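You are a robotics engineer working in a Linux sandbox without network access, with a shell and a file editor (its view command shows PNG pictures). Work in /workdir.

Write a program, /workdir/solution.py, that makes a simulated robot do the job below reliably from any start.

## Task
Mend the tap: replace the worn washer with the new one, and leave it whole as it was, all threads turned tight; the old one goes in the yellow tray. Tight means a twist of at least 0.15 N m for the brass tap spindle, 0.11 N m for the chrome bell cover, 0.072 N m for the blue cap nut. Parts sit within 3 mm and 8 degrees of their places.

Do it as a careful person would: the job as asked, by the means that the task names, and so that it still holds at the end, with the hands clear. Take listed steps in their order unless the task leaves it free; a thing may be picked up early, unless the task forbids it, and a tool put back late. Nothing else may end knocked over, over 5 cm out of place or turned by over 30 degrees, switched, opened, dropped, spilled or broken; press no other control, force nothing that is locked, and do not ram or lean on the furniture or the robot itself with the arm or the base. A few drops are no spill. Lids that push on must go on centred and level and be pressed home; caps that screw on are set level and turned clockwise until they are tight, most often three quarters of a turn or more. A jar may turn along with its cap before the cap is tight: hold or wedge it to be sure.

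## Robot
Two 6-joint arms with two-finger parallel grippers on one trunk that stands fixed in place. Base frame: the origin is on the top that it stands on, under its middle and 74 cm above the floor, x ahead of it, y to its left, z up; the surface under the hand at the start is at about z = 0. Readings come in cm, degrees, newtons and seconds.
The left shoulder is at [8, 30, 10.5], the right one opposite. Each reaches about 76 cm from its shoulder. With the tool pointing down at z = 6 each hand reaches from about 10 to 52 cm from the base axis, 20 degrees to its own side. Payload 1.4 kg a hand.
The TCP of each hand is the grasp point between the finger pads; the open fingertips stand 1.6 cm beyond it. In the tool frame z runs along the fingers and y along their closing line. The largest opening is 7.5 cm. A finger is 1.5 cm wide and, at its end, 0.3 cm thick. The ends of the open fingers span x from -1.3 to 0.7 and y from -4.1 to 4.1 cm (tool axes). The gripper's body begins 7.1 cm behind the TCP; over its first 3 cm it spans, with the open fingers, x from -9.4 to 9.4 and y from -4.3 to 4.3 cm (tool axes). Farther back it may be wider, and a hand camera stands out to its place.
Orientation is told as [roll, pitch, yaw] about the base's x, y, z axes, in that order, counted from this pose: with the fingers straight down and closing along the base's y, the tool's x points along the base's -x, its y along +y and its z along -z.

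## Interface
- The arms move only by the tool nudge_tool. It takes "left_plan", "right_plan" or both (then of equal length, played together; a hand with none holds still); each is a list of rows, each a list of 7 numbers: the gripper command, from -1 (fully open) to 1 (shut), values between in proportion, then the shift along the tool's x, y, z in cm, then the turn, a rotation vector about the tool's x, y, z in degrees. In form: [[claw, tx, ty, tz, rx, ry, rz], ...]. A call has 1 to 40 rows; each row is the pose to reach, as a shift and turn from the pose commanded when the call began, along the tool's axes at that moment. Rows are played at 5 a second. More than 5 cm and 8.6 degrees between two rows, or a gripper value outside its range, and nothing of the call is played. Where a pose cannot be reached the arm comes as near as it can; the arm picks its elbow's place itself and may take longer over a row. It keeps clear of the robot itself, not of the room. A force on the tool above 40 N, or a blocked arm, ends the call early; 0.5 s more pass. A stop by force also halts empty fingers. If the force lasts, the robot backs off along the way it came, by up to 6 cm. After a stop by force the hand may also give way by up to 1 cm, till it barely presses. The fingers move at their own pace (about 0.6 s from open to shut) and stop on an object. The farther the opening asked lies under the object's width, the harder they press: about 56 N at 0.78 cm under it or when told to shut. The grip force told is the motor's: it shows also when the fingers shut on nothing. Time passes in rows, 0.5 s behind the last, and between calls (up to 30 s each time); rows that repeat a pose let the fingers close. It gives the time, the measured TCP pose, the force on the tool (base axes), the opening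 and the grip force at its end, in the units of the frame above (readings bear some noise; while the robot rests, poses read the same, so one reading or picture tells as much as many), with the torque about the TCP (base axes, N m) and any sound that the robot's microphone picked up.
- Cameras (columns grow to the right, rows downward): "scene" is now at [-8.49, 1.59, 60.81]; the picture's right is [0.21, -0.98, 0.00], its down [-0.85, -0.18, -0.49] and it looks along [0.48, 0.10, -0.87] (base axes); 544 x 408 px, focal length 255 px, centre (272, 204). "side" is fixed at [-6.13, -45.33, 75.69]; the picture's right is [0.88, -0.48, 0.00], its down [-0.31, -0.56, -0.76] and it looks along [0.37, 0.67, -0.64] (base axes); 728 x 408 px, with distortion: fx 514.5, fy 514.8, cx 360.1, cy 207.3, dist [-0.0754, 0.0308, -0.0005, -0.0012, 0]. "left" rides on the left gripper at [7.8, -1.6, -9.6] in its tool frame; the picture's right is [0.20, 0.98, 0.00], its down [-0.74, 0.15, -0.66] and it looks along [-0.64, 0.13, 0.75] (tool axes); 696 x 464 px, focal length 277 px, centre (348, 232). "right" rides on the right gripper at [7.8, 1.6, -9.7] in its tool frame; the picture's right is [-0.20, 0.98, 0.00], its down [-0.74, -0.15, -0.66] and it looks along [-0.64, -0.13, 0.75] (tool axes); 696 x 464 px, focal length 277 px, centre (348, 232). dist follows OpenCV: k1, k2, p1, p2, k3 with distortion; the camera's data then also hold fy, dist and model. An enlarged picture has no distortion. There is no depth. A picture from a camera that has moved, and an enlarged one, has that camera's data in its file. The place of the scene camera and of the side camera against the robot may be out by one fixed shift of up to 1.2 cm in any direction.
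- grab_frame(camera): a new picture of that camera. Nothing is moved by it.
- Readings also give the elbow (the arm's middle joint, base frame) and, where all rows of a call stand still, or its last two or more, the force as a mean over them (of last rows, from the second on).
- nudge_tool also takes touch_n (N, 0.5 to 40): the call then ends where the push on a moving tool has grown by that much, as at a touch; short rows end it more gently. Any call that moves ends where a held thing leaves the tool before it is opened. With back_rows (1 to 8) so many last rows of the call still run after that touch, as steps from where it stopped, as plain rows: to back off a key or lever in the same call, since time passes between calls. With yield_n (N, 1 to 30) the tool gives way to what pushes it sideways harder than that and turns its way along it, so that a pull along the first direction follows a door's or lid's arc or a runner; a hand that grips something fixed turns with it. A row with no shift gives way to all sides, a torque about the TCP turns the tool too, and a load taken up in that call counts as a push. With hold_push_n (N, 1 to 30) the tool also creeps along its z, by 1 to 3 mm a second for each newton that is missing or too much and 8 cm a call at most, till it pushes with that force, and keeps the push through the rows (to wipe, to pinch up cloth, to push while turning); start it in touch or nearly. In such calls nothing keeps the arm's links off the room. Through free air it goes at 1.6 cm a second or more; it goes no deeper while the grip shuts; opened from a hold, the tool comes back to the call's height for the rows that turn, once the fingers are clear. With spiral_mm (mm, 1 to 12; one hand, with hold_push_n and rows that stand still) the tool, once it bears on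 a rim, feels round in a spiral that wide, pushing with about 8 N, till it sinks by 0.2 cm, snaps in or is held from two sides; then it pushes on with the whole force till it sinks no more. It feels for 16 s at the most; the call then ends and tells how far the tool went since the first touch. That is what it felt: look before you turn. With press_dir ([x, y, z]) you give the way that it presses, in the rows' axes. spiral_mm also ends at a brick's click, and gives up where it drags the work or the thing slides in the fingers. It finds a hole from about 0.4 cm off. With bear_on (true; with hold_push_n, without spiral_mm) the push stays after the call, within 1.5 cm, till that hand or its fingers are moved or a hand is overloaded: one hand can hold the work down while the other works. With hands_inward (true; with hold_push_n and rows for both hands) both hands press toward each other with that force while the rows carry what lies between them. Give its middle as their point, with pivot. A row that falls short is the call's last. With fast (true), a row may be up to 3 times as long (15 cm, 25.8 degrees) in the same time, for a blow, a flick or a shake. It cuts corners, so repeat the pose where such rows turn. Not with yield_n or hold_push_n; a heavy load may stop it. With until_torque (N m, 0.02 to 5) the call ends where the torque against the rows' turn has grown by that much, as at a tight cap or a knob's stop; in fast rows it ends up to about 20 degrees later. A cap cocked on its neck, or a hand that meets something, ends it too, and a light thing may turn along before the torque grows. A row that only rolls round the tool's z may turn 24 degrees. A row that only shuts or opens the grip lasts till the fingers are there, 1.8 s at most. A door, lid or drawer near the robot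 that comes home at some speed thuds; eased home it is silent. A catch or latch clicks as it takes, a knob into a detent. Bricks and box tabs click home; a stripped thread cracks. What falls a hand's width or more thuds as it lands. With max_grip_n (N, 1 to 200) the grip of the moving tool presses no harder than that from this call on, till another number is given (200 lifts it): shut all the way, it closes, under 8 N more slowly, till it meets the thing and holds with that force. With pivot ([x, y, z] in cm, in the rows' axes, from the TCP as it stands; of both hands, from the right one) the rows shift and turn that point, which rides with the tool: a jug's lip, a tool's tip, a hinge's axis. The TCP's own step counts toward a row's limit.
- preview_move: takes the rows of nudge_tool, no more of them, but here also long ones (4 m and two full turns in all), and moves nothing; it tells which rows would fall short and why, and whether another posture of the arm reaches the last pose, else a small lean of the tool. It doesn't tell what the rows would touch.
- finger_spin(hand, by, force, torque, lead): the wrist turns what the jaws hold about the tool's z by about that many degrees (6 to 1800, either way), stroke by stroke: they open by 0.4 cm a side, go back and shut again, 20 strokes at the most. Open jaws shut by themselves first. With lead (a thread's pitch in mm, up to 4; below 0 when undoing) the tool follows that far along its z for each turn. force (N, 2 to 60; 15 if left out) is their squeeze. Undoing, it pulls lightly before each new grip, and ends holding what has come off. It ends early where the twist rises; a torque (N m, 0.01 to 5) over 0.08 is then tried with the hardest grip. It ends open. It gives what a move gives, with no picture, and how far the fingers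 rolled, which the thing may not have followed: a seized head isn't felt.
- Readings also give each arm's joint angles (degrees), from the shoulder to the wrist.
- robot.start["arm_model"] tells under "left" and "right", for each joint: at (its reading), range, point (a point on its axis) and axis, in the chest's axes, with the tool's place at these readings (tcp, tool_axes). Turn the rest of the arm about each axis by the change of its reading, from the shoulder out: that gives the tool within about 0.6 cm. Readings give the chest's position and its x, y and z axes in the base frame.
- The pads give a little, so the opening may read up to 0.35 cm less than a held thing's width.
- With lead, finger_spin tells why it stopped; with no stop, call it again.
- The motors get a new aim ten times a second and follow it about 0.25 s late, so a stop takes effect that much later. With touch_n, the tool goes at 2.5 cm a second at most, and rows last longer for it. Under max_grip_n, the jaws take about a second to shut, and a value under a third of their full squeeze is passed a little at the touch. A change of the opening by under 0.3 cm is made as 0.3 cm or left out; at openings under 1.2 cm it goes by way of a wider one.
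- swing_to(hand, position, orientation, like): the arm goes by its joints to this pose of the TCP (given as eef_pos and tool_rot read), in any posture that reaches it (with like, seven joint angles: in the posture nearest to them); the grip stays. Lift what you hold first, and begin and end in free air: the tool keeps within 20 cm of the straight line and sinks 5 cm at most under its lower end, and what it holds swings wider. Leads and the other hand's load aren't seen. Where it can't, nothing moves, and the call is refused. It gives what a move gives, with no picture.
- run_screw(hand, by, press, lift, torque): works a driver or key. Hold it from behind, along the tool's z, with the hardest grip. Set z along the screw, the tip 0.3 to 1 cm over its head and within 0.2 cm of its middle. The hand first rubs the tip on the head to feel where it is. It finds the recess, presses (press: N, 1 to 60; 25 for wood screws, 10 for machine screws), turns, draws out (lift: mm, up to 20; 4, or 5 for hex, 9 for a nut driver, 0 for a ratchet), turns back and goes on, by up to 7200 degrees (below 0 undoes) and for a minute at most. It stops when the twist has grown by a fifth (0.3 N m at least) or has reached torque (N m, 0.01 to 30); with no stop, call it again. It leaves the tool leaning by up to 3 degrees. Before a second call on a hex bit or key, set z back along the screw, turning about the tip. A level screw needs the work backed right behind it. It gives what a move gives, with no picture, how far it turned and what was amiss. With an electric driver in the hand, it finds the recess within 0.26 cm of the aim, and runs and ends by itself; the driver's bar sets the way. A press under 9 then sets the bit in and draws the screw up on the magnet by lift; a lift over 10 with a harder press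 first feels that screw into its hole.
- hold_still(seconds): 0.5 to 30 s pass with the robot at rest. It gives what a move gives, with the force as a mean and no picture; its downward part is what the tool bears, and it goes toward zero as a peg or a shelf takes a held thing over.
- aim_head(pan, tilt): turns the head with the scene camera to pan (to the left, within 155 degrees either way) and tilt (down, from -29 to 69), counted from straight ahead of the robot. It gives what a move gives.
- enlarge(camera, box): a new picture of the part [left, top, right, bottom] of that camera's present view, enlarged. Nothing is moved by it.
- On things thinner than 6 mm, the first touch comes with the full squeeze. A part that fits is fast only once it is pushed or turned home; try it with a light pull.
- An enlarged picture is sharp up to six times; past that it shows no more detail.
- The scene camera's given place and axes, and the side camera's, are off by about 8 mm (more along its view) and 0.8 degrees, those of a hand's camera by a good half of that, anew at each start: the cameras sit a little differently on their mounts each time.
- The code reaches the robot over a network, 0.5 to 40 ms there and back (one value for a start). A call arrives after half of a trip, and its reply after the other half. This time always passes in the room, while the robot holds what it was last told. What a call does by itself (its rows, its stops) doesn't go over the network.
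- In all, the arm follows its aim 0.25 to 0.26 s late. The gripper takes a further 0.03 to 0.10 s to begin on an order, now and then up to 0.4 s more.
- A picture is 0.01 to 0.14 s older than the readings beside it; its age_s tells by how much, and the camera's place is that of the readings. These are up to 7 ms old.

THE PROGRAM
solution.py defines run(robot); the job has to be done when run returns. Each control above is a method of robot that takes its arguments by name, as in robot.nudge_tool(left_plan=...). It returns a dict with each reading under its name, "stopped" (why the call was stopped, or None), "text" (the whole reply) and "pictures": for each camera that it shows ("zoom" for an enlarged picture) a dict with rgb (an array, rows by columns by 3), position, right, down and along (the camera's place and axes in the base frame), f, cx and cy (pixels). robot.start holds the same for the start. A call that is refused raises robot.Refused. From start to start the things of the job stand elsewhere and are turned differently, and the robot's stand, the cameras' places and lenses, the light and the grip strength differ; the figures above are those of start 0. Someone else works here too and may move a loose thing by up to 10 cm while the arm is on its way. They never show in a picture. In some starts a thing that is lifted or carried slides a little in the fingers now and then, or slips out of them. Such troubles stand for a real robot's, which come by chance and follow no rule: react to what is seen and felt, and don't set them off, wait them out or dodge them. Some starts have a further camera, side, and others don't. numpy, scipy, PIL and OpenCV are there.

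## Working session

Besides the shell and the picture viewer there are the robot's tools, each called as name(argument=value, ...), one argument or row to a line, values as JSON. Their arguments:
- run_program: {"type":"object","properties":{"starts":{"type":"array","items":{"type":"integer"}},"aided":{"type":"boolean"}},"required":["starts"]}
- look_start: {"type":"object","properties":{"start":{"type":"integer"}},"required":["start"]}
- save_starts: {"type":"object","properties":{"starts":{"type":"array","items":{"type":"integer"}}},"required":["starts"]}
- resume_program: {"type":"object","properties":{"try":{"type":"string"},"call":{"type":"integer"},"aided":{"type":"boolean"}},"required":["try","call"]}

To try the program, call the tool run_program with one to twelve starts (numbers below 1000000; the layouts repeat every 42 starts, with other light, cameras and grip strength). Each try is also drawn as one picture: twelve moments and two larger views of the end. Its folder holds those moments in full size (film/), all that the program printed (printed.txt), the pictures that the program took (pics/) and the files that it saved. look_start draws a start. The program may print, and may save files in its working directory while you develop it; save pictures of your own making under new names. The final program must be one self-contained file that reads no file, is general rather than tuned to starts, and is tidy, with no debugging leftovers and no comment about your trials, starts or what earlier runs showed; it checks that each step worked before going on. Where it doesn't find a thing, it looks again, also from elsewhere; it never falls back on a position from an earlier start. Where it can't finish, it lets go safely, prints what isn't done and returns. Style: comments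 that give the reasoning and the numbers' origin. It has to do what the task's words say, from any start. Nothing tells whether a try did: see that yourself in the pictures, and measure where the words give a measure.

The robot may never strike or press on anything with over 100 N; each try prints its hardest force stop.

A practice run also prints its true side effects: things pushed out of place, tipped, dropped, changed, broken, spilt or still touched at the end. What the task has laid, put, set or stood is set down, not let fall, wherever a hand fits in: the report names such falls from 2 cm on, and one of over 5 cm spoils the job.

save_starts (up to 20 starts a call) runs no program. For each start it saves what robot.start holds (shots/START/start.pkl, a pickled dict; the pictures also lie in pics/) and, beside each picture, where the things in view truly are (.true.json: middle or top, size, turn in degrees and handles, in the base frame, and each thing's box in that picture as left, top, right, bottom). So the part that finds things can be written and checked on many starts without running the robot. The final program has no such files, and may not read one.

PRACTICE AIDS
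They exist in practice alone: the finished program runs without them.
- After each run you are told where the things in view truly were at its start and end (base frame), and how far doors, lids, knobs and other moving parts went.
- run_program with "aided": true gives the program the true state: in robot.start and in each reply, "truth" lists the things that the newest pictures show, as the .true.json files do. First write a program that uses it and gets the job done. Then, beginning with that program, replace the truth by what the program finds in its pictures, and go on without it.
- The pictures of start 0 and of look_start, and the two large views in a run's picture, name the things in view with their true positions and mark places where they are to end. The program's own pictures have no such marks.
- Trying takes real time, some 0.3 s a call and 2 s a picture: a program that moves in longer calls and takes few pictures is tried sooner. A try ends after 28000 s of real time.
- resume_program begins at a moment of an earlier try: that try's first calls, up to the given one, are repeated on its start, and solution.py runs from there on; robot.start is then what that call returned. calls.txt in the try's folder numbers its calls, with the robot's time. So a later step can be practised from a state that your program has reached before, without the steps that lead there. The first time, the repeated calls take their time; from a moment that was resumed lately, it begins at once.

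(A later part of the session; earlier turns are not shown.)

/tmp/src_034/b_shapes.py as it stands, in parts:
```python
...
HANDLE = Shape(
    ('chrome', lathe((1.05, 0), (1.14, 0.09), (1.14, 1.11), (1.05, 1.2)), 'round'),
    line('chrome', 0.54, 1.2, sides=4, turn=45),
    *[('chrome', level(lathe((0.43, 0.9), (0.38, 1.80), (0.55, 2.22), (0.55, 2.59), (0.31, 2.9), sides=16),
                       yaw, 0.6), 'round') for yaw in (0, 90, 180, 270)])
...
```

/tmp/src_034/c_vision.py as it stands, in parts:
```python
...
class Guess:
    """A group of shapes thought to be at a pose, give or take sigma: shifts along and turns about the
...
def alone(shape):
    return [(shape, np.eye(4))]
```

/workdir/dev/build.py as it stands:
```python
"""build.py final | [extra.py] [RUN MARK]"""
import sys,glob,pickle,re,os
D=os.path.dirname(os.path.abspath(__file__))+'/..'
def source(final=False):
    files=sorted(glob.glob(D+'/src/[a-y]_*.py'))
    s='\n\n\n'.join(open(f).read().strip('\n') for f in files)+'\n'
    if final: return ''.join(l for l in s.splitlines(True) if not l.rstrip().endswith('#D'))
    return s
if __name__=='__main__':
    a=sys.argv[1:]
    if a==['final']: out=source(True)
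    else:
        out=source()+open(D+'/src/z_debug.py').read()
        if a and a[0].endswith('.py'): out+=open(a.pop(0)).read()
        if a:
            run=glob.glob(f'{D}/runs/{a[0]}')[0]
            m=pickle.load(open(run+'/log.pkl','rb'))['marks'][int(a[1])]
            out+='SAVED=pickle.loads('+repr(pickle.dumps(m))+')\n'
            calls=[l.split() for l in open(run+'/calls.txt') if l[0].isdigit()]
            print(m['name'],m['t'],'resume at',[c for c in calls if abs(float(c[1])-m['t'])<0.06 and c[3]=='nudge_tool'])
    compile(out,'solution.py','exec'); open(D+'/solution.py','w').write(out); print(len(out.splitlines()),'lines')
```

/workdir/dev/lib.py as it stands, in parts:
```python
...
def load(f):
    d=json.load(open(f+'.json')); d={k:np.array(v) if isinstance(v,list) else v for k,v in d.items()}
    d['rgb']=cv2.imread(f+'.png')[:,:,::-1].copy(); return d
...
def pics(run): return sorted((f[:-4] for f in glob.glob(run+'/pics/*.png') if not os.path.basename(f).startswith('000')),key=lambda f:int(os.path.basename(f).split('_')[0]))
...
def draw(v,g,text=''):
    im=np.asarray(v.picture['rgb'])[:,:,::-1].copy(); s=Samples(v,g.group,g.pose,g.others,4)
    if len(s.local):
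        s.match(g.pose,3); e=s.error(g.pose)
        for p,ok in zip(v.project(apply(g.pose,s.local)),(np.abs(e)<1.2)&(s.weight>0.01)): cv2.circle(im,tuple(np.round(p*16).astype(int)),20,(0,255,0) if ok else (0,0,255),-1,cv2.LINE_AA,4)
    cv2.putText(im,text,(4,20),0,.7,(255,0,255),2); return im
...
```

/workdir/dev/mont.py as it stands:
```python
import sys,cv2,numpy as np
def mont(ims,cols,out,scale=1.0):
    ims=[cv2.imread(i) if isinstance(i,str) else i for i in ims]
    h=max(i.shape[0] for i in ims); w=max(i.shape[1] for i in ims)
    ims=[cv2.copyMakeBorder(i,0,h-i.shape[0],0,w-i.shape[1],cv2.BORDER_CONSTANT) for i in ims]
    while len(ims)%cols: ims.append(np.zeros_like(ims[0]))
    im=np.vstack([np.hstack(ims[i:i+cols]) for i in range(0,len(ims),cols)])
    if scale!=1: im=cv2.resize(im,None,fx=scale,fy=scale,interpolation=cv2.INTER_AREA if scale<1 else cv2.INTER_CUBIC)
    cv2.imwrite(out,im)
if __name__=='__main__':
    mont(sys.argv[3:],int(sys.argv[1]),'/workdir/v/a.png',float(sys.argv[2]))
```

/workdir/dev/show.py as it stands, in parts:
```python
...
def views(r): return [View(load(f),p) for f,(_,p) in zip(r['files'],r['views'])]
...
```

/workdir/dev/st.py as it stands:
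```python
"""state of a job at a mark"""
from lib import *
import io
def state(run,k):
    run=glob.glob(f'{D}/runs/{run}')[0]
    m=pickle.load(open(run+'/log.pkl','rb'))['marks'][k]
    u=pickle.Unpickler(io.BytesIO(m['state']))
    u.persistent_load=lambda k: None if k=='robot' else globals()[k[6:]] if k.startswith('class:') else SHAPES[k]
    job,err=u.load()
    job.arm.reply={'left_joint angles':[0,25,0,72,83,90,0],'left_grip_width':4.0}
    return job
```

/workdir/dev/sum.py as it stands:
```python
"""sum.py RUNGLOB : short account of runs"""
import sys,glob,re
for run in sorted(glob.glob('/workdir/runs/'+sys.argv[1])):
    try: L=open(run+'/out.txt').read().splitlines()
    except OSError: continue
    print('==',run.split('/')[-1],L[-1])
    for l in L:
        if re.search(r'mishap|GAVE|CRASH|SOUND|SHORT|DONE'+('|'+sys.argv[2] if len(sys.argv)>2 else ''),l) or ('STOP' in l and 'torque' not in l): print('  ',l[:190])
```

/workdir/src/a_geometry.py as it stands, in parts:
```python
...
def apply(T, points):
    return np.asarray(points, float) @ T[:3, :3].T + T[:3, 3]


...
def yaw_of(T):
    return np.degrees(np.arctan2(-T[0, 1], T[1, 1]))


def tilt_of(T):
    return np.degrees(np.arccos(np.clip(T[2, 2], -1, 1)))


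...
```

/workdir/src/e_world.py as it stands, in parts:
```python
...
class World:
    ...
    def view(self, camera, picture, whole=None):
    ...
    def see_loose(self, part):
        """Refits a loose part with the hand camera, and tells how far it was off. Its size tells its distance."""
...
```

run_program(
  starts=[54,43,47,49,52,56,57,59,61,62,63,64],
  aided=true,
)

```text
start 54: the program ran to its end; ended at 889 s after 540 calls; force stops 0; side effects: none; picture: runs/036_start54/film.png
truly, at the start (base frame, cm): tap in its holder middle [21.2, 10.9, 3.6], turned -106.0 degrees; new washer middle [26.9, 33.3, 2.2], turned -90.0 degrees; chrome cross handle middle [21.3, 10.9, 12.7], turned -106.0 degrees; chrome bell cover middle [21.3, 10.9, 8.6], turned -106.0 degrees; blue cap nut middle [21.3, 10.9, 14.2], turned -106.0 degrees; canilla scrap top [31.9, -7.0, 0.4], turned -102.0 degrees; grey parts tray middle [34.0, 38.2, 0.9], turned -90.0 degrees; tap leaflet middle [58.5, 14.5, 13.3], turned -90.0 degrees; yellow tray middle [31.9, -7.0, 0.9], turned -102.0 degrees
truly, at the end (base frame, cm): tap in its holder middle [21.2, 10.9, 3.6], turned -105.0 degrees; new washer middle [21.2, 10.9, 7.3], turned 149.0 degrees; chrome cross handle middle [21.3, 10.9, 12.7], turned -108.0 degrees; brass tap spindle middle [21.3, 10.9, 10.2], turned -18.0 degrees; chrome bell cover middle [21.3, 10.9, 8.6], turned -11.0 degrees; blue cap nut middle [21.3, 10.9, 14.2], turned -18.0 degrees; worn washer middle [31.4, -5.8, 2.1], turned -108.0 degrees; canilla scrap top [31.9, -7.0, 0.4], turned -102.0 degrees; grey parts tray middle [34.0, 38.2, 0.9], turned -90.0 degrees; tap leaflet middle [58.5, 14.5, 13.3], turned -90.0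 degrees; yellow tray middle [31.9, -7.0, 0.9], turned -102.0 degrees
The tap is mended.

start 43: the program ran to its end; ended at 875 s after 524 calls; force stops 0; side effects: none; picture: runs/036_start43/film.png
truly, at the start (base frame, cm): tap in its holder middle [29.8, 9.6, 3.6], turned -108.0 degrees; new washer middle [25.3, 42.7, 2.2], turned -73.0 degrees; chrome cross handle middle [29.9, 9.6, 12.7], turned -108.0 degrees; chrome bell cover middle [29.9, 9.6, 8.6], turned -108.0 degrees; blue cap nut middle [29.9, 9.6, 14.2], turned -108.0 degrees; canilla scrap top [36.8, -9.7, 0.4], turned -88.0 degrees; yellow tray middle [36.8, -9.7, 0.9], turned -88.0 degrees; grey parts tray middle [30.6, 49.5, 0.9], turned -73.0 degrees; tap leaflet middle [57.7, 11.8, 13.3], turned -89.0 degrees
truly, at the end (base frame, cm): tap in its holder middle [29.8, 9.6, 3.6], turned -108.0 degrees; new washer middle [30.0, 9.5, 7.3], turned -149.0 degrees; chrome cross handle middle [29.9, 9.6, 12.7], turned -111.0 degrees; brass tap spindle middle [30.0, 9.5, 10.2], turned -19.0 degrees; chrome bell cover middle [30.0, 9.5, 8.6], turned -20.0 degrees; blue cap nut middle [30.0, 9.5, 14.2], turned -46.0 degrees; worn washer middle [36.2, -9.1, 2.1], turned -121.0 degrees; canilla scrap top [36.8, -9.7, 0.4], turned -88.0 degrees; grey parts tray middle [30.6, 49.5, 0.9], turned -73.0 degrees; yellow tray middle [36.8, -9.7, 0.9], turned -88.0 degrees; tap leaflet middle [57.7, 11.8, 13.3], turned -89.0 degrees
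The tap is mended.

start 47: the program ran to its end; ended at 860 s after 524 calls; force stops 0; side effects: none; picture: runs/036_start47/film.png
truly, at the start (base frame, cm): tap in its holder middle [26.8, 2.2, 3.6], turned -104.0 degrees; new washer middle [30.9, 28.3, 2.2], turned -94.0 degrees; chrome cross handle middle [26.9, 2.2, 12.7], turned -104.0 degrees; chrome bell cover middle [26.9, 2.2, 8.6], turned -104.0 degrees; blue cap nut middle [26.9, 2.2, 14.2], turned -104.0 degrees; canilla scrap top [44.2, -18.4, 0.4], turned -103.0 degrees; grey parts tray middle [38.3, 32.8, 0.9], turned -94.0 degrees; yellow tray middle [44.2, -18.4, 0.9], turned -103.0 degrees; tap leaflet middle [63.5, 9.5, 13.3], turned -90.0 degrees
truly, at the end (base frame, cm): tap in its holder middle [26.8, 2.3, 3.6], turned -104.0 degrees; new washer middle [26.9, 2.2, 7.3], turned -144.0 degrees; chrome cross handle middle [26.9, 2.2, 12.7], turned -109.0 degrees; brass tap spindle middle [26.9, 2.2, 10.2], turned -106.0 degrees; chrome bell cover middle [26.9, 2.2, 8.6], turned -11.0 degrees; blue cap nut middle [26.9, 2.2, 14.2], turned 3.0 degrees; worn washer middle [43.9, -17.9, 2.1], turned -105.0 degrees; canilla scrap top [44.3, -18.4, 0.4], turned -103.0 degrees; grey parts tray middle [38.3, 32.8, 0.9], turned -94.0 degrees; yellow tray middle [44.3, -18.4, 0.9], turned -103.0 degrees
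The tap is mended.

start 49: the program ran to its end; ended at 855 s after 519 calls; force stops 0; side effects: none; picture: runs/036_start49/film.png
truly, at the start (base frame, cm): tap in its holder middle [28.7, 16.3, 3.6], turned -95.0 degrees; new washer middle [30.8, 35.8, 2.2], turned -83.0 degrees; chrome cross handle middle [28.8, 16.3, 12.7], turned -95.0 degrees; chrome bell cover middle [28.8, 16.3, 8.6], turned -95.0 degrees; blue cap nut middle [28.8, 16.3, 14.2], turned -95.0 degrees; canilla scrap top [36.5, -9.2, 0.4], turned -104.0 degrees; grey parts tray middle [37.1, 41.5, 0.9], turned -83.0 degrees; yellow tray middle [36.5, -9.2, 0.9], turned -104.0 degrees; tap leaflet middle [62.8, 21.0, 13.3], turned -89.0 degrees
truly, at the end (base frame, cm): tap in its holder middle [28.7, 16.3, 3.6], turned -95.0 degrees; new washer middle [28.9, 16.3, 7.3], turned -129.0 degrees; chrome cross handle middle [28.8, 16.3, 12.7], turned -96.0 degrees; brass tap spindle middle [28.8, 16.3, 10.2], turned -5.0 degrees; chrome bell cover middle [28.8, 16.3, 8.6], turned -7.0 degrees; blue cap nut middle [28.8, 16.3, 14.2], turned -39.0 degrees; worn washer middle [35.9, -9.0, 2.1], turned -115.0 degrees; canilla scrap top [36.5, -9.2, 0.4], turned -104.0 degrees; grey parts tray middle [37.1, 41.5, 0.9], turned -83.0 degrees; yellow tray middle [36.5, -9.2, 0.9], turned -104.0 degrees; tap leaflet middle [62.8, 21.0, 13.3], turned -89.0 degrees
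The tap is mended.

start 52: the program ran to its end; ended at 946 s after 554 calls; force stops 0; side effects: none; picture: runs/036_start52/film.png
truly, at the start (base frame, cm): tap in its holder middle [15.8, 4.6, 3.6], turned -148.0 degrees; new washer middle [26.6, 32.2, 2.2], turned -80.0 degrees; chrome cross handle middle [15.8, 4.4, 12.7], turned -148.0 degrees; chrome bell cover middle [15.8, 4.4, 8.6], turned -148.0 degrees; blue cap nut middle [15.8, 4.4, 14.2], turned -148.0 degrees; canilla scrap top [39.5, -17.2, 0.4], turned -97.0 degrees; grey parts tray middle [32.6, 38.3, 0.9], turned -80.0 degrees; yellow tray middle [39.5, -17.2, 0.9], turned -97.0 degrees; tap leaflet middle [58.5, 9.5, 13.3], turned -90.0 degrees
truly, at the end (base frame, cm): tap in its holder middle [15.7, 4.6, 3.6], turned -147.0 degrees; new washer middle [15.8, 4.4, 7.3], turned 144.0 degrees; chrome cross handle middle [15.8, 4.4, 12.7], turned -65.0 degrees; brass tap spindle middle [15.8, 4.4, 10.2], turned -58.0 degrees; chrome bell cover middle [15.8, 4.4, 8.6], turned -57.0 degrees; blue cap nut middle [15.8, 4.4, 14.2], turned -7.0 degrees; worn washer middle [39.2, -17.1, 2.1], turned -134.0 degrees; canilla scrap top [39.5, -17.2, 0.4], turned -97.0 degrees; grey parts tray middle [32.6, 38.3, 0.9], turned -80.0 degrees; yellow tray middle [39.5, -17.2, 0.9], turned -97.0 degrees; tap leaflet middle [58.5, 9.5, 13.3], turned -90.0 degrees
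The tap is mended.

start 56: the program ran to its end; ended at 867 s after 524 calls; force stops 0; side effects: none; picture: runs/036_start56/film.png
truly, at the start (base frame, cm): tap in its holder middle [34.7, 6.9, 3.6], turned -158.0 degrees; new washer middle [31.6, 29.6, 2.2], turned -85.0 degrees; chrome cross handle middle [34.7, 6.8, 12.7], turned -158.0 degrees; chrome bell cover middle [34.7, 6.8, 8.6], turned -158.0 degrees; blue cap nut middle [34.7, 6.8, 14.2], turned -158.0 degrees; canilla scrap top [35.0, -10.5, 0.4], turned -101.0 degrees; grey parts tray middle [38.2, 35.2, 0.9], turned -85.0 degrees; yellow tray middle [35.0, -10.5, 0.9], turned -101.0 degrees; tap leaflet middle [63.5, 9.5, 13.3], turned -90.0 degrees
truly, at the end (base frame, cm): tap in its holder middle [34.7, 6.9, 3.6], turned -158.0 degrees; new washer middle [34.7, 6.8, 7.3], turned -125.0 degrees; chrome cross handle middle [34.7, 6.8, 12.7], turned -159.0 degrees; brass tap spindle middle [34.7, 6.8, 10.2], turned -159.0 degrees; chrome bell cover middle [34.7, 6.8, 8.6], turned -65.0 degrees; blue cap nut middle [34.7, 6.8, 14.2], turned -78.0 degrees; worn washer middle [34.6, -9.7, 2.1], turned -173.0 degrees; canilla scrap top [35.0, -10.5, 0.4], turned -101.0 degrees; grey parts tray middle [38.2, 35.2, 0.9], turned -85.0 degrees; yellow tray middle [35.0, -10.5, 0.9], turned -101.0 degrees
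The tap is mended.

start 57: the program ran to its end; ended at 873 s after 520 calls; force stops 0; side effects: none; picture: runs/036_start57/film.png
truly, at the start (base frame, cm): tap in its holder middle [21.3, 8.2, 3.6], turned -112.0 degrees; new washer middle [25.2, 29.7, 2.2], turned -88.0 degrees; chrome cross handle middle [21.4, 8.2, 12.7], turned -112.0 degrees; chrome bell cover middle [21.4, 8.2, 8.6], turned -112.0 degrees; blue cap nut middle [21.4, 8.2, 14.2], turned -112.0 degrees; canilla scrap top [40.7, -18.1, 0.4], turned -115.0 degrees; grey parts tray middle [32.1, 35.0, 0.9], turned -88.0 degrees; yellow tray middle [40.7, -18.1, 0.9], turned -115.0 degrees; tap leaflet middle [57.5, 12.4, 13.3], turned -90.0 degrees
truly, at the end (base frame, cm): tap in its holder middle [21.3, 8.2, 3.6], turned -112.0 degrees; new washer middle [21.4, 8.1, 7.3], turned 156.0 degrees; chrome cross handle middle [21.4, 8.2, 12.7], turned -114.0 degrees; brass tap spindle middle [21.4, 8.2, 10.2], turned -113.0 degrees; chrome bell cover middle [21.4, 8.2, 8.6], turned -24.0 degrees; blue cap nut middle [21.4, 8.2, 14.2], turned -47.0 degrees; worn washer middle [40.5, -17.6, 2.1], turned -112.0 degrees; canilla scrap top [40.7, -18.1, 0.4], turned -115.0 degrees; grey parts tray middle [32.1, 35.0, 0.9], turned -88.0 degrees; yellow tray middle [40.7, -18.1, 0.9], turned -115.0 degrees; tap leaflet middle [57.5, 12.4, 13.3], turned -90.0 degrees
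The tap is mended.

start 59: the program ran to its end; ended at 899 s after 539 calls; force stops 0; side effects: none; picture: runs/036_start59/film.png
truly, at the start (base frame, cm): tap in its holder middle [24.4, 18.2, 3.6], turned -81.0 degrees; new washer middle [25.4, 40.3, 2.2], turned -75.0 degrees; chrome cross handle middle [24.5, 18.2, 12.7], turned -81.0 degrees; chrome bell cover middle [24.5, 18.2, 8.6], turned -81.0 degrees; blue cap nut middle [24.5, 18.2, 14.2], turned -81.0 degrees; canilla scrap top [31.7, -4.8, 0.4], turned -72.0 degrees; tap leaflet middle [58.5, 19.5, 13.3], turned -90.0 degrees; grey parts tray middle [30.9, 46.9, 0.9], turned -75.0 degrees; yellow tray middle [31.7, -4.8, 0.9], turned -72.0 degrees
truly, at the end (base frame, cm): tap in its holder middle [24.4, 18.2, 3.6], turned -81.0 degrees; new washer middle [24.5, 18.2, 7.3], turned -135.0 degrees; chrome cross handle middle [24.5, 18.2, 12.7], turned -82.0 degrees; brass tap spindle middle [24.5, 18.2, 10.2], turned -82.0 degrees; chrome bell cover middle [24.5, 18.2, 8.6], turned 136.0 degrees; blue cap nut middle [24.5, 18.2, 14.2], turned -8.0 degrees; worn washer middle [31.3, -4.0, 2.1], turned -102.0 degrees; canilla scrap top [31.7, -4.8, 0.4], turned -72.0 degrees; grey parts tray middle [30.9, 46.9, 0.9], turned -75.0 degrees; tap leaflet middle [58.5, 19.5, 13.3], turned -90.0 degrees; yellow tray middle [31.7, -4.8, 0.9], turned -72.0 degrees
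Trying again: stopped in row 5 (left hand): the held thing left the tool; the commanded pose is now the measured one.
The tap is mended.

start 61: the program ran to its end; ended at 913 s after 559 calls; force stops 0; side effects: none; picture: runs/036_start61/film.png
truly, at the start (base frame, cm): tap in its holder middle [30.9, 8.5, 3.6], turned -65.0 degrees; new washer middle [30.9, 32.8, 2.2], turned -76.0 degrees; chrome cross handle middle [31.1, 8.6, 12.7], turned -65.0 degrees; chrome bell cover middle [31.1, 8.6, 8.6], turned -65.0 degrees; blue cap nut middle [31.1, 8.6, 14.2], turned -65.0 degrees; canilla scrap top [40.1, -9.7, 0.4], turned -78.0 degrees; grey parts tray middle [36.5, 39.3, 0.9], turned -76.0 degrees; yellow tray middle [40.1, -9.7, 0.9], turned -78.0 degrees; tap leaflet middle [63.5, 14.5, 13.3], turned -90.0 degrees
truly, at the end (base frame, cm): tap in its holder middle [30.9, 8.6, 3.6], turned -65.0 degrees; new washer middle [31.0, 8.6, 7.3], turned -144.0 degrees; chrome cross handle middle [31.1, 8.6, 12.7], turned -66.0 degrees; brass tap spindle middle [31.1, 8.6, 10.2], turned 24.0 degrees; chrome bell cover middle [31.1, 8.6, 8.6], turned 26.0 degrees; blue cap nut middle [31.1, 8.6, 14.2], turned 50.0 degrees; worn washer middle [39.7, -9.3, 2.1], turned -74.0 degrees; canilla scrap top [40.1, -9.7, 0.4], turned -78.0 degrees; grey parts tray middle [36.5, 39.3, 0.9], turned -76.0 degrees; yellow tray middle [40.1, -9.7, 0.9], turned -78.0 degrees; tap leaflet middle [63.5, 14.5, 13.3], turned -90.0 degrees
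Trying again: stopped in row 7 (left hand): the held thing left the tool; the commanded pose is now the measured one.
The tap is mended.

start 62: the program ran to its end; ended at 899 s after 531 calls; force stops 0; side effects: none; picture: runs/036_start62/film.png
truly, at the start (base frame, cm): tap in its holder middle [30.7, 10.1, 3.6], turned -90.0 degrees; new washer middle [31.4, 37.4, 2.2], turned -89.0 degrees; chrome cross handle middle [30.9, 10.1, 12.7], turned -90.0 degrees; chrome bell cover middle [30.9, 10.1, 8.6], turned -90.0 degrees; blue cap nut middle [30.9, 10.1, 14.2], turned -90.0 degrees; canilla scrap top [41.2, -11.0, 0.4], turned -96.0 degrees; grey parts tray middle [38.4, 42.5, 0.9], turned -89.0 degrees; yellow tray middle [41.2, -11.0, 0.9], turned -96.0 degrees; tap leaflet middle [63.2, 18.7, 13.3], turned -91.0 degrees
truly, at the end (base frame, cm): tap in its holder middle [30.7, 10.1, 3.6], turned -90.0 degrees; new washer middle [30.9, 10.0, 7.3], turned -144.0 degrees; chrome cross handle middle [30.8, 10.1, 12.7], turned -89.0 degrees; brass tap spindle middle [30.8, 10.1, 10.2], turned -92.0 degrees; chrome bell cover middle [30.8, 10.1, 8.6], turned -46.0 degrees; blue cap nut middle [30.8, 10.1, 14.2], turned -36.0 degrees; worn washer middle [40.8, -10.4, 2.1], turned -101.0 degrees; canilla scrap top [41.2, -11.0, 0.4], turned -96.0 degrees; grey parts tray middle [38.4, 42.5, 0.9], turned -89.0 degrees; yellow tray middle [41.2, -11.0, 0.9], turned -96.0 degrees; tap leaflet middle [63.2, 18.7, 13.3], turned -91.0 degrees
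Trying again: the bell cover is not where it was.
The tap is mended.

start 63: the program ran to its end; ended at 892 s after 531 calls; force stops 0; side effects: none; picture: runs/036_start63/film.png
truly, at the start (base frame, cm): tap in its holder middle [27.3, 10.8, 3.6], turned -103.0 degrees; new washer middle [25.7, 40.8, 2.2], turned -81.0 degrees; chrome cross handle middle [27.4, 10.8, 12.7], turned -103.0 degrees; brass tap spindle middle [27.4, 10.8, 10.2], turned -103.0 degrees; chrome bell cover middle [27.4, 10.8, 8.6], turned -103.0 degrees; blue cap nut middle [27.4, 10.8, 14.2], turned -103.0 degrees; canilla scrap top [35.8, -6.3, 0.4], turned -80.0 degrees; tap leaflet middle [58.2, 17.3, 13.3], turned -91.0 degrees; grey parts tray middle [31.8, 46.8, 0.9], turned -81.0 degrees; yellow tray middle [35.8, -6.3, 0.9], turned -80.0 degrees
truly, at the end (base frame, cm): tap in its holder middle [27.3, 10.8, 3.6], turned -103.0 degrees; new washer middle [27.5, 10.8, 7.3], turned -154.0 degrees; chrome cross handle middle [27.4, 10.8, 12.7], turned -110.0 degrees; brass tap spindle middle [27.4, 10.8, 10.2], turned -14.0 degrees; chrome bell cover middle [27.4, 10.8, 8.6], turned -19.0 degrees; blue cap nut middle [27.4, 10.8, 14.2], turned -58.0 degrees; worn washer middle [35.3, -5.4, 2.1], turned -110.0 degrees; canilla scrap top [35.8, -6.3, 0.4], turned -80.0 degrees; grey parts tray middle [31.8, 46.8, 0.9], turned -81.0 degrees; tap leaflet middle [58.2, 17.3, 13.3], turned -91.0 degrees; yellow tray middle [35.8, -6.3, 0.9], turned -80.0 degrees
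The tap is mended.

start 64: the program ran to its end; ended at 867 s after 522 calls; force stops 0; side effects: none; picture: runs/036_start64/film.png
truly, at the start (base frame, cm): tap in its holder middle [26.3, 7.7, 3.6], turned -72.0 degrees; new washer middle [30.4, 33.0, 2.2], turned -73.0 degrees; chrome cross handle middle [26.4, 7.7, 12.7], turned -72.0 degrees; chrome bell cover middle [26.4, 7.7, 8.6], turned -72.0 degrees; blue cap nut middle [26.4, 7.7, 14.2], turned -72.0 degrees; canilla scrap top [36.5, -15.5, 0.4], turned -62.0 degrees; grey parts tray middle [35.7, 39.7, 0.9], turned -73.0 degrees; yellow tray middle [36.5, -15.5, 0.9], turned -62.0 degrees; tap leaflet middle [63.0, 6.1, 13.3], turned -91.0 degrees
truly, at the end (base frame, cm): tap in its holder middle [26.3, 7.7, 3.6], turned -72.0 degrees; new washer middle [26.4, 7.8, 7.3], turned -129.0 degrees; chrome cross handle middle [26.4, 7.8, 12.7], turned -73.0 degrees; brass tap spindle middle [26.4, 7.8, 10.2], turned 17.0 degrees; chrome bell cover middle [26.4, 7.8, 8.6], turned 5.0 degrees; blue cap nut middle [26.4, 7.8, 14.2], turned -8.0 degrees; worn washer middle [35.9, -14.5, 2.1], turned -81.0 degrees; canilla scrap top [36.5, -15.5, 0.4], turned -62.0 degrees; grey parts tray middle [35.7, 39.7, 0.9], turned -73.0 degrees; yellow tray middle [36.5, -15.5, 0.9], turned -62.0 degrees
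The tap is mended.
```

```bash
cd /workdir && python3 dev/sum.py '036*' | cut -c1-170 | grep -v DONE; for d in runs/036_*; do echo $d $(grep "square" $d/out.txt | cut -c8-) $(grep "CHECK spindle" $d/out.txt | tail -1 | sed 's/.*yaw/sp/') $(grep "CHECK handle" $d/out.txt | tail -2 | sed 's/.*yaw/h/') $(grep "TRY.*handle\|scrubbed\|seated" $d/out.txt | tail -5| awk '{print $2,$NF}' | tr '\n' ' '); done
```

```text
== 036_start43  875.0 cpu 51.27
== 036_start47  860.0 cpu 52.8
== 036_start49  855.1 cpu 49.25
== 036_start52  945.8 cpu 54.83
== 036_start54  888.6 cpu 55.4
== 036_start56  866.6 cpu 52.82
== 036_start57  872.8 cpu 51.92
== 036_start59  898.9 cpu 53.87
    273.2 STOP stopped in row 5 (left hand): the held thing left the tool; the commanded pose is now the measured one
    274.7 MARK 4 mishap stopped in row 5 (left hand): the held thing left the tool; the commanded pose is now the measured one
== 036_start61  912.9 cpu 70.26
    702.5 STOP stopped in row 7 (left hand): the held thing left the tool; the commanded pose is now the measured one
    702.5 SOUND thud 705.9
    705.9 MARK 10 mishap stopped in row 7 (left hand): the held thing left the tool; the commanded pose is now the measured one
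== 036_start62  898.7 cpu 64.91
    590.4 MARK 9 mishap the bell cover is not where it was
== 036_start63  892.4 cpu 52.8
== 036_start64  867.3 cpu 50.21
runs/036_start43 square 0.0 0.79 0.47 sp 88.08 88.0 h -2.41 -3.0 h 0.01 0.0 TRY 6.22 seated 5.8 TRY 13.38 TRY 12.42 seated 12.1
runs/036_start47 square 88.5 0.78 0.44 sp -2.35 -3.0 h -8.58 -9.0 h -0.77 -1.0 seated 5.71 TRY 13.44 TRY 12.24 seated 12.15
runs/036_start49 square 0.0 0.8 0.44 sp 89.24 90.0 h -8.46 -8.0 h -0.16 0.0 seated 5.72 TRY 13.39 TRY 12.64 seated 12.11
runs/036_start52 square 0.0 0.75 0.42 sp 88.91 89.0 h 98.21 98.0 h 90.12 90.0 seated 5.91 TRY 8.31 TRY 13.56 TRY 12.56 seated 12.18
runs/036_start54 square 88.5 0.8 0.39 sp 87.54 87.0 h -14.8 -16.0 h -1.73 -2.0 TRY 6.32 seated 5.87 TRY 13.36 TRY 12.45 seated 12.13
runs/036_start56 square 0.0 0.75 0.43 sp -1.17 -1.0 h -37.32 -38.0 h 0.19 0.0 seated 5.72 TRY 13.43 TRY 12.4 seated 12.1
runs/036_start57 square 88.5 0.79 0.44 sp -1.61 -1.0 h 9.36 9.0 h -1.87 -2.0 seated 5.77 TRY 13.36 TRY 12.53 seated 12.08
runs/036_start59 square 88.5 0.76 0.44 sp -1.54 -1.0 h -0.72 -1.0 h -1.37 -1.0 TRY 6.3 seated 5.75 TRY 13.49 TRY 12.35 seated 12.15
runs/036_start61 square 88.5 0.74 0.38 sp 88.51 89.0 h 70.78 -19.0 h 88.06 -1.0 seated 5.76 TRY 13.07 TRY 12.47 seated 12.15
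runs/036_start62 square 88.5 0.77 0.41 sp -1.9 -2.0 h -17.98 -18.0 h -1.48 -2.0 seated 5.88 TRY 13.23 TRY 12.95 TRY 12.35 seated 12.17
runs/036_start63 square 88.5 0.8 0.46 sp 88.67 89.0 h -5.56 -6.0 h -0.67 0.0 TRY 6.47 seated 5.77 TRY 13.19 TRY 12.59 seated 12.03
runs/036_start64 square 88.5 0.83 0.44 sp 88.86 89.0 h -31.03 -31.0 h -2.34 -2.0 seated 5.78 TRY 13.27 TRY 12.47 seated 12.21
```

```bash
cd /workdir && for s in 52 63 47 56 49; do echo == $s; grep "stroke cap\|snug cap\|CHECK cap\|on tap cap\|TRY thread cap" runs/036_start$s/out.txt | tail -12 | cut -c1-140; done
```

```text
== 52
 927.4 snug cap nut -19.1 0.14 0.19 1.88
 928.3 snug cap nut -23.1 0.11 0.19 1.88
 929.3 snug cap nut -27.1 0.01 0.19 1.88
 930.2 snug cap nut -31.1 0.12 0.19 1.88
 931.2 snug cap nut -35.1 0.07 0.19 1.88
 932.2 snug cap nut -39.1 0.03 0.19 1.88
 933.1 snug cap nut -43.1 0.05 0.19 1.88
 934.1 snug cap nut -47.1 0.04 0.19 1.88
 935.0 snug cap nut -51.1 0.12 0.19 1.88
 936.0 snug cap nut -55.1 0.27 0.19 1.88
 941.3 on tap cap nut q 0.71 [-0.01 -0.    0.01  0.   -0.05 -0.  ]
 941.3    CHECK cap nut err [-0.04 -0.09 -0.  ] true [ 0.04  0.09 14.2 ] tilt 0.3 0 at [15.8, 4.4, 14.2] yaw 126.45 140.0
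== 63
 844.8 stroke cap nut 13.42 False 0.05 2.02 [-0.03  0.16 -0.21  0.23 -0.35  0.74]
 850.3 stroke cap nut 13.4 False 0.02 1.91 [-0.02  0.28 -0.17  0.82 -0.39  0.4 ]
 855.9 stroke cap nut 13.37 False 0.01 1.98 [-0.03  0.06 -0.11  0.57 -0.22  0.69]
 864.1 stroke cap nut 13.34 False 0.05 1.98 [-0.04  0.2  -0.24  0.74 -0.36  0.71]
 872.4 stroke cap nut 13.32 False 0.09 1.91 [ 0.01  0.27 -0.15  0.51 -0.41  0.73]
 879.3 stroke cap nut 13.3 True -0.09 2.02 [0. 0. 0. 0. 0. 0.]
 881.2 snug cap nut -0.28 0.07 0.21 1.98
 882.2 snug cap nut -4.28 0.1 0.21 1.98
 883.2 snug cap nut -8.28 0.29 0.21 1.98
 885.1 snug cap nut -12.28 0.27 0.21 1.98
 888.8 on tap cap nut q 0.74 [-0.   -0.    0.   -0.03  0.    0.  ]
 888.8    CHECK cap nut err [0. 0. 0.] true [ 0.   0.  14.2] tilt 0.33 0 at [27.4, 10.8, 14.2] yaw 49.26 45.0
== 47
 805.0 stroke cap nut 13.48 False 0.03 1.98 [ 0.12  0.03  0.13 -0.78 -0.29  0.34]
 810.5 stroke cap nut 13.45 False 0.05 1.88 [ 0.08 -0.02  0.11 -0.92 -0.04  0.67]
 816.0 stroke cap nut 13.42 False 0.01 1.99 [ 0.12  0.01  0.13 -0.7  -0.11  0.17]
 821.5 stroke cap nut 13.4 False 0.04 1.96 [ 0.1   0.01  0.12 -0.87 -0.25  0.23]
 827.0 stroke cap nut 13.37 False 0.06 1.88 [ 0.12 -0.01  0.14 -1.03 -0.4   0.19]
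 834.7 stroke cap nut 13.34 False 0.04 1.99 [ 0.12  0.07  0.09 -0.26 -0.29  0.5 ]
 842.8 stroke cap nut 13.32 False 0.01 1.96 [ 0.12 -0.    0.13 -0.79 -0.29  0.44]
 848.4 stroke cap nut 13.31 True -0.03 1.88 [0. 0. 0. 0. 0. 0.]
 850.2 snug cap nut 30.29 0.22 0.2 1.88
 852.1 snug cap nut 26.29 0.23 0.2 1.88
 856.0 on tap cap nut q 0.79 [ 0.   -0.01  0.    0.    0.01  0.  ]
 856.0    CHECK cap nut err [-0.08  0.06  0.  ] true [ 0.08 -0.06 14.2 ] tilt 0.33 0 at [26.9, 2.2, 14.2] yaw 86.39 107.0
== 56
 815.4 stroke cap nut 13.45 False 0.04 2.01 [-0.07  0.15  0.09 -0.16 -0.27  0.56]
 821.1 stroke cap nut 13.42 False 0.06 1.94 [-0.06  0.25  0.12 -0.18 -0.37  0.98]
 826.8 stroke cap nut 13.4 False -0.01 1.9 [-0.04  0.19  0.02  0.07 -0.11  0.81]
 832.4 stroke cap nut 13.37 False 0.07 2.01 [-0.04  0.28  0.09 -0.18 -0.36  0.68]
 840.1 stroke cap nut 13.34 False 0.04 1.94 [-0.07  0.17 -0.08 -0.05 -0.19  0.63]
 847.9 stroke cap nut 13.32 False 0.06 1.94 [-0.04  0.24  0.1   0.1  -0.51  0.79]
 854.8 stroke cap nut 13.3 True -0.16 1.9 [0. 0. 0. 0. 0. 0.]
 856.6 snug cap nut -10.2 0.12 0.2 1.87
 857.5 snug cap nut -14.2 0.18 0.2 1.87
 858.5 snug cap nut -18.2 0.23 0.2 1.87
 862.8 on tap cap nut q 0.66 [ 0.   -0.    0.   -0.02 -0.01 -0.  ]
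 862.8    CHECK cap nut err [ 0. -0. -0.] true [ 0.   0.  14.2] tilt 0.08 0 at [34.7, 6.8, 14.2] yaw 54.91 80.0
== 49
 806.6 stroke cap nut 13.45 False 0.07 1.97 [-0.02  0.15  0.    0.08 -0.6   0.72]
 812.3 stroke cap nut 13.42 False 0.03 1.97 [-0.02  0.23  0.02 -0.01 -0.4   0.78]
 817.9 stroke cap nut 13.4 False 0.04 1.9 [-0.02  0.17 -0.01 -0.01 -0.4   0.78]
 823.2 stroke cap nut 13.37 False 0.05 2.01 [ 0.    0.16  0.04 -0.01 -0.4   0.58]
 830.9 stroke cap nut 13.34 False 0.01 1.97 [-0.    0.16  0.03  0.18 -0.61  0.62]
 838.6 stroke cap nut 13.32 False 0.06 1.9 [-0.01  0.19  0.09  0.07 -0.7   0.44]
 844.9 stroke cap nut 13.3 True -0.08 2.01 [0. 0. 0. 0. 0. 0.]
 846.7 snug cap nut 2.93 0.18 0.2 2.01
 847.6 snug cap nut -1.07 0.16 0.2 2.01
 848.6 snug cap nut -5.07 0.23 0.2 2.01
 852.0 on tap cap nut q 0.73 [-0.    0.    0.01 -0.   -0.02  0.  ]
 852.0    CHECK cap nut err [-0.  0.  0.] true [ 0.   0.  14.2] tilt 0.07 0 at [28.8, 16.3, 14.2] yaw 56.59 56.0
```

```bash
cd /workdir && awk '$1>=570 && $1<=620' runs/036_start62/out.txt | cut -c1-170; grep "CHECK bell" runs/036_start62/out.txt | cut -c1-170; echo; awk '$1>=268 && $1<=320' runs/036_start59/out.txt | cut -c1-170 | head -30
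```

```text
 571.2 stroke spindle 6.43 False 0.04 2.38 [-0.05 -0.23  0.1  -1.07  0.59  0.62]
 574.6 STOP stopped in row 12 (left hand): the torque grew by the amount asked; the commanded pose is now the measured one
 577.8 stroke spindle 6.4 True -0.2 2.38 [0. 0. 0. 0. 0. 0.]
 579.7 snug spindle -21.73 0.28 0.32 2.34
 580.7 snug spindle -25.73 0.28 0.32 2.34
 581.6 snug spindle -29.73 0.42 0.32 2.34
 586.5 tap  q 0.67 [ 0.02  0.14 -0.01 -0.1  -0.01  0.12]
 586.5 on tap spindle q 0.7 [ 0.   -0.    0.02  0.02 -0.12  4.33]
 586.5    CHECK spindle err [0.08 0.06 0.  ] true [-0.08 -0.06 10.2 ] tilt 0.1 0 at [30.8, 10.1, 10.2] yaw -1.9 -2.0
 586.5 MARK 8 fit the bell cover 
 590.4 loose bell cover q 0.0 [ 0. -0. -0.  0. -0.  0.]
 590.4 loose bell cover q 0.0 [-0. -0. -0.  0. -0. -0.]
 590.4 MARK 9 mishap the bell cover is not where it was
 600.8 suspects bell cover scene [(array([25.12, 23.88]), 33.1), (array([41.32, 41.68]), 19.8), (array([26.52, 31.28]), 14.2), (array([18.52,  4.28]), 13.3), (array([30.3
 600.8 find bell cover q 0.9 [-0.67 -0.32 -0.05 -0.02  0.01  0.  ]
 609.9 loose bell cover q 0.7 [-0.    0.   -0.01 -0.06  0.22  0.  ]
 618.2 closed bell cover 4.25
 619.4 held bell cover q 0.83 [0.08 0.01 0.11 0.38 0.05 0.  ]
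 619.4    CHECK bell cover err [-0.2  -0.23 -0.02] true [-11.93   9.71   5.  ] tilt 1.15 1 at [23.0, 23.3, 5.0] yaw 90.84 82.0
 619.4 hold [-0.09 -0.09 -0.21] 12.38 12
 289.0    CHECK bell cover err [-0.33  0.03 -0.16] true [-1.94 14.19  2.4 ] tilt 0.64 0 at [31.7, 24.4, 2.4] yaw 86.92 76.0
 619.4    CHECK bell cover err [-0.2  -0.23 -0.02] true [-11.93   9.71   5.  ] tilt 1.15 1 at [23.0, 23.3, 5.0] yaw 90.84 82.0
 712.9    CHECK bell cover err [ 0.08  0.06 -0.05] true [-0.08 -0.06  8.6 ] tilt 0.2 0 at [30.8, 10.1, 8.6] yaw 37.03 44.0

 273.2 pull 0.61
 273.2 off bell cover 6.74
 273.2 STOP stopped in row 5 (left hand): the held thing left the tool; the commanded pose is now the measured one
 274.7 MARK 4 mishap stopped in row 5 (left hand): the held thing left the tool; the commanded pose is now the measured one
 280.6 tap  q 0.36 [-0.05 -0.    0.01 -0.25 -0.25  0.03]
 280.6 on tap bell cover q 0.83 [-0.01  0.02  0.07  0.19  0.27 -0.  ]
 283.3 tap  q 0.77 [-0.05  0.01  0.02 -0.29 -0.22 -0.09]
 283.3 on tap bell cover q 0.83 [-0.01  0.01 -0.01  0.12  0.17 -0.  ]
 291.9 closed bell cover 4.29
 294.0 pull 0.74
 294.0 off bell cover 6.73
 298.3 site bell cover [44.41 11.17  0.  ] 0 0
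 302.6 held bell cover q 0.85 [ 0.02 -0.01 -0.12 -0.16  0.09 -0.  ]
 308.4 landed [-0.17 -0.18 -0.21 -0.44 -0.1  -0.04] [-0.04  0.09  1.07 -0.09 -0.18  0.1 ]
 309.4 stood 0.39 11.98
 312.0 loose bell cover q 0.73 [ 0.   -0.01 -0.02  0.08  0.01 -0.  ]
 312.0    CHECK bell cover err [-0.08  0.21 -0.37] true [20.1   2.38  2.4 ] tilt 0.12 0 at [43.6, 11.5, 2.4] yaw 66.85 -177.0
 312.0 MARK 5 take off the spindle 
 316.5 tap  q 0.66 [ 0.    0.06 -0.06 -0.24 -0.15 -0.05]
 316.5 on tap spindle q 0.74 [-0.    0.    0.04  0.02 -0.15 -0.07]
```

```bash
cd /workdir && grep "loose handle\|site handle" runs/036_start54/out.txt | cut -c1-120; grep -h "loose" runs/036_*/out.txt | awk '{n=$3; for(i=1;i<=NF;i++) if($i=="q") print n,$(i+1)}' | sort -k1,1 -k2,2n | awk '{a[$1]=a[$1]" "$2} END{for(k in a) print k,a[k]}' | cut -c1-200
python3 - <<'E'
import sys; sys.path.insert(0,'dev')
from st import *
import lib
job=state('036_start54',3); part=job.handle
run='runs/035_start54'; P=pics(run)
calls=[l.split() for l in open(run+'/calls.txt') if l[0].isdigit() and ('grab_frame' in l or 'enlarge' in l)]
F=[f for c,f in zip(calls,P) if 200<float(c[1])<206]
job.arm.reply={'left_joint angles':[70,25,0,72,83,90,0],'left_grip_width':5.0}
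vs=[job.view('left',load(f)) for f in F]
ims=[]
def log(tag,g,views,part=None): ims.append(draw(views[-1],g,f'{g.quality:.2f} tilt {tilt_of(g.pose):.0f} z {apply(g.pose,part.shape.middle)[2]:.1f}'))
lib.log=log
T=part.pose; print(T[:3,3],yaw_of(T))
ims.append(draw(vs[0],Guess(alone(HANDLE),T,T,[1]*6)))
it=iter(vs); job.look=lambda: next(it); job.closer=lambda *a: next(it)
try: print(job.see_loose(part))
except Mishap as e: print(e)
mont(ims,3,D+'/v/a.png',0.7)
E
```

```text
 190.7 site handle [ 17.14 -12.51   0.  ] 0 0
 204.3 loose handle q 0.75 [ 0.02  0.01  0.02 -0.01  0.16  0.06]
 704.0 loose handle q 0.76 [-0.01 -0.   -0.01 -0.02  0.15 -0.01]
spindle  0.65 0.67 0.68 0.68 0.68 0.68 0.68 0.69 0.69 0.7 0.71 0.72 0.72 0.72 0.73 0.73 0.73 0.74 0.74 0.74 0.75 0.75 0.75 0.77 0.78
bell  0.0 0.0 0.7 0.72 0.73 0.73 0.74 0.75 0.75 0.75 0.75 0.77 0.77 0.77 0.78 0.81 0.81 0.82 0.82 0.83 0.84 0.85 0.85 0.86 0.87 0.88
cap  0.0 0.75 0.75 0.76 0.76 0.76 0.78 0.79 0.8 0.82 0.83 0.83 0.85 0.86 0.86 0.87 0.87 0.88 0.89 0.89 0.9 0.9 0.91 0.91 0.93 0.93 0.96
new  0.0 0.55 0.61 0.62 0.67 0.68 0.72 0.74 0.77 0.78 0.79 0.83 0.86 0.89 0.89 0.9
worn  0.72 0.73 0.77 0.8 0.81 0.81 0.82 0.84 0.84 0.84 0.85 0.87
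handle  0.63 0.74 0.75 0.76 0.77 0.77 0.78 0.79 0.79 0.79 0.79 0.8 0.8 0.8 0.81 0.81 0.81 0.82 0.83 0.83 0.83 0.85 0.86 0.87 0.89
[ 16.99 -12.66   0.26] -120.91801173839565
the handle is not where it was
```

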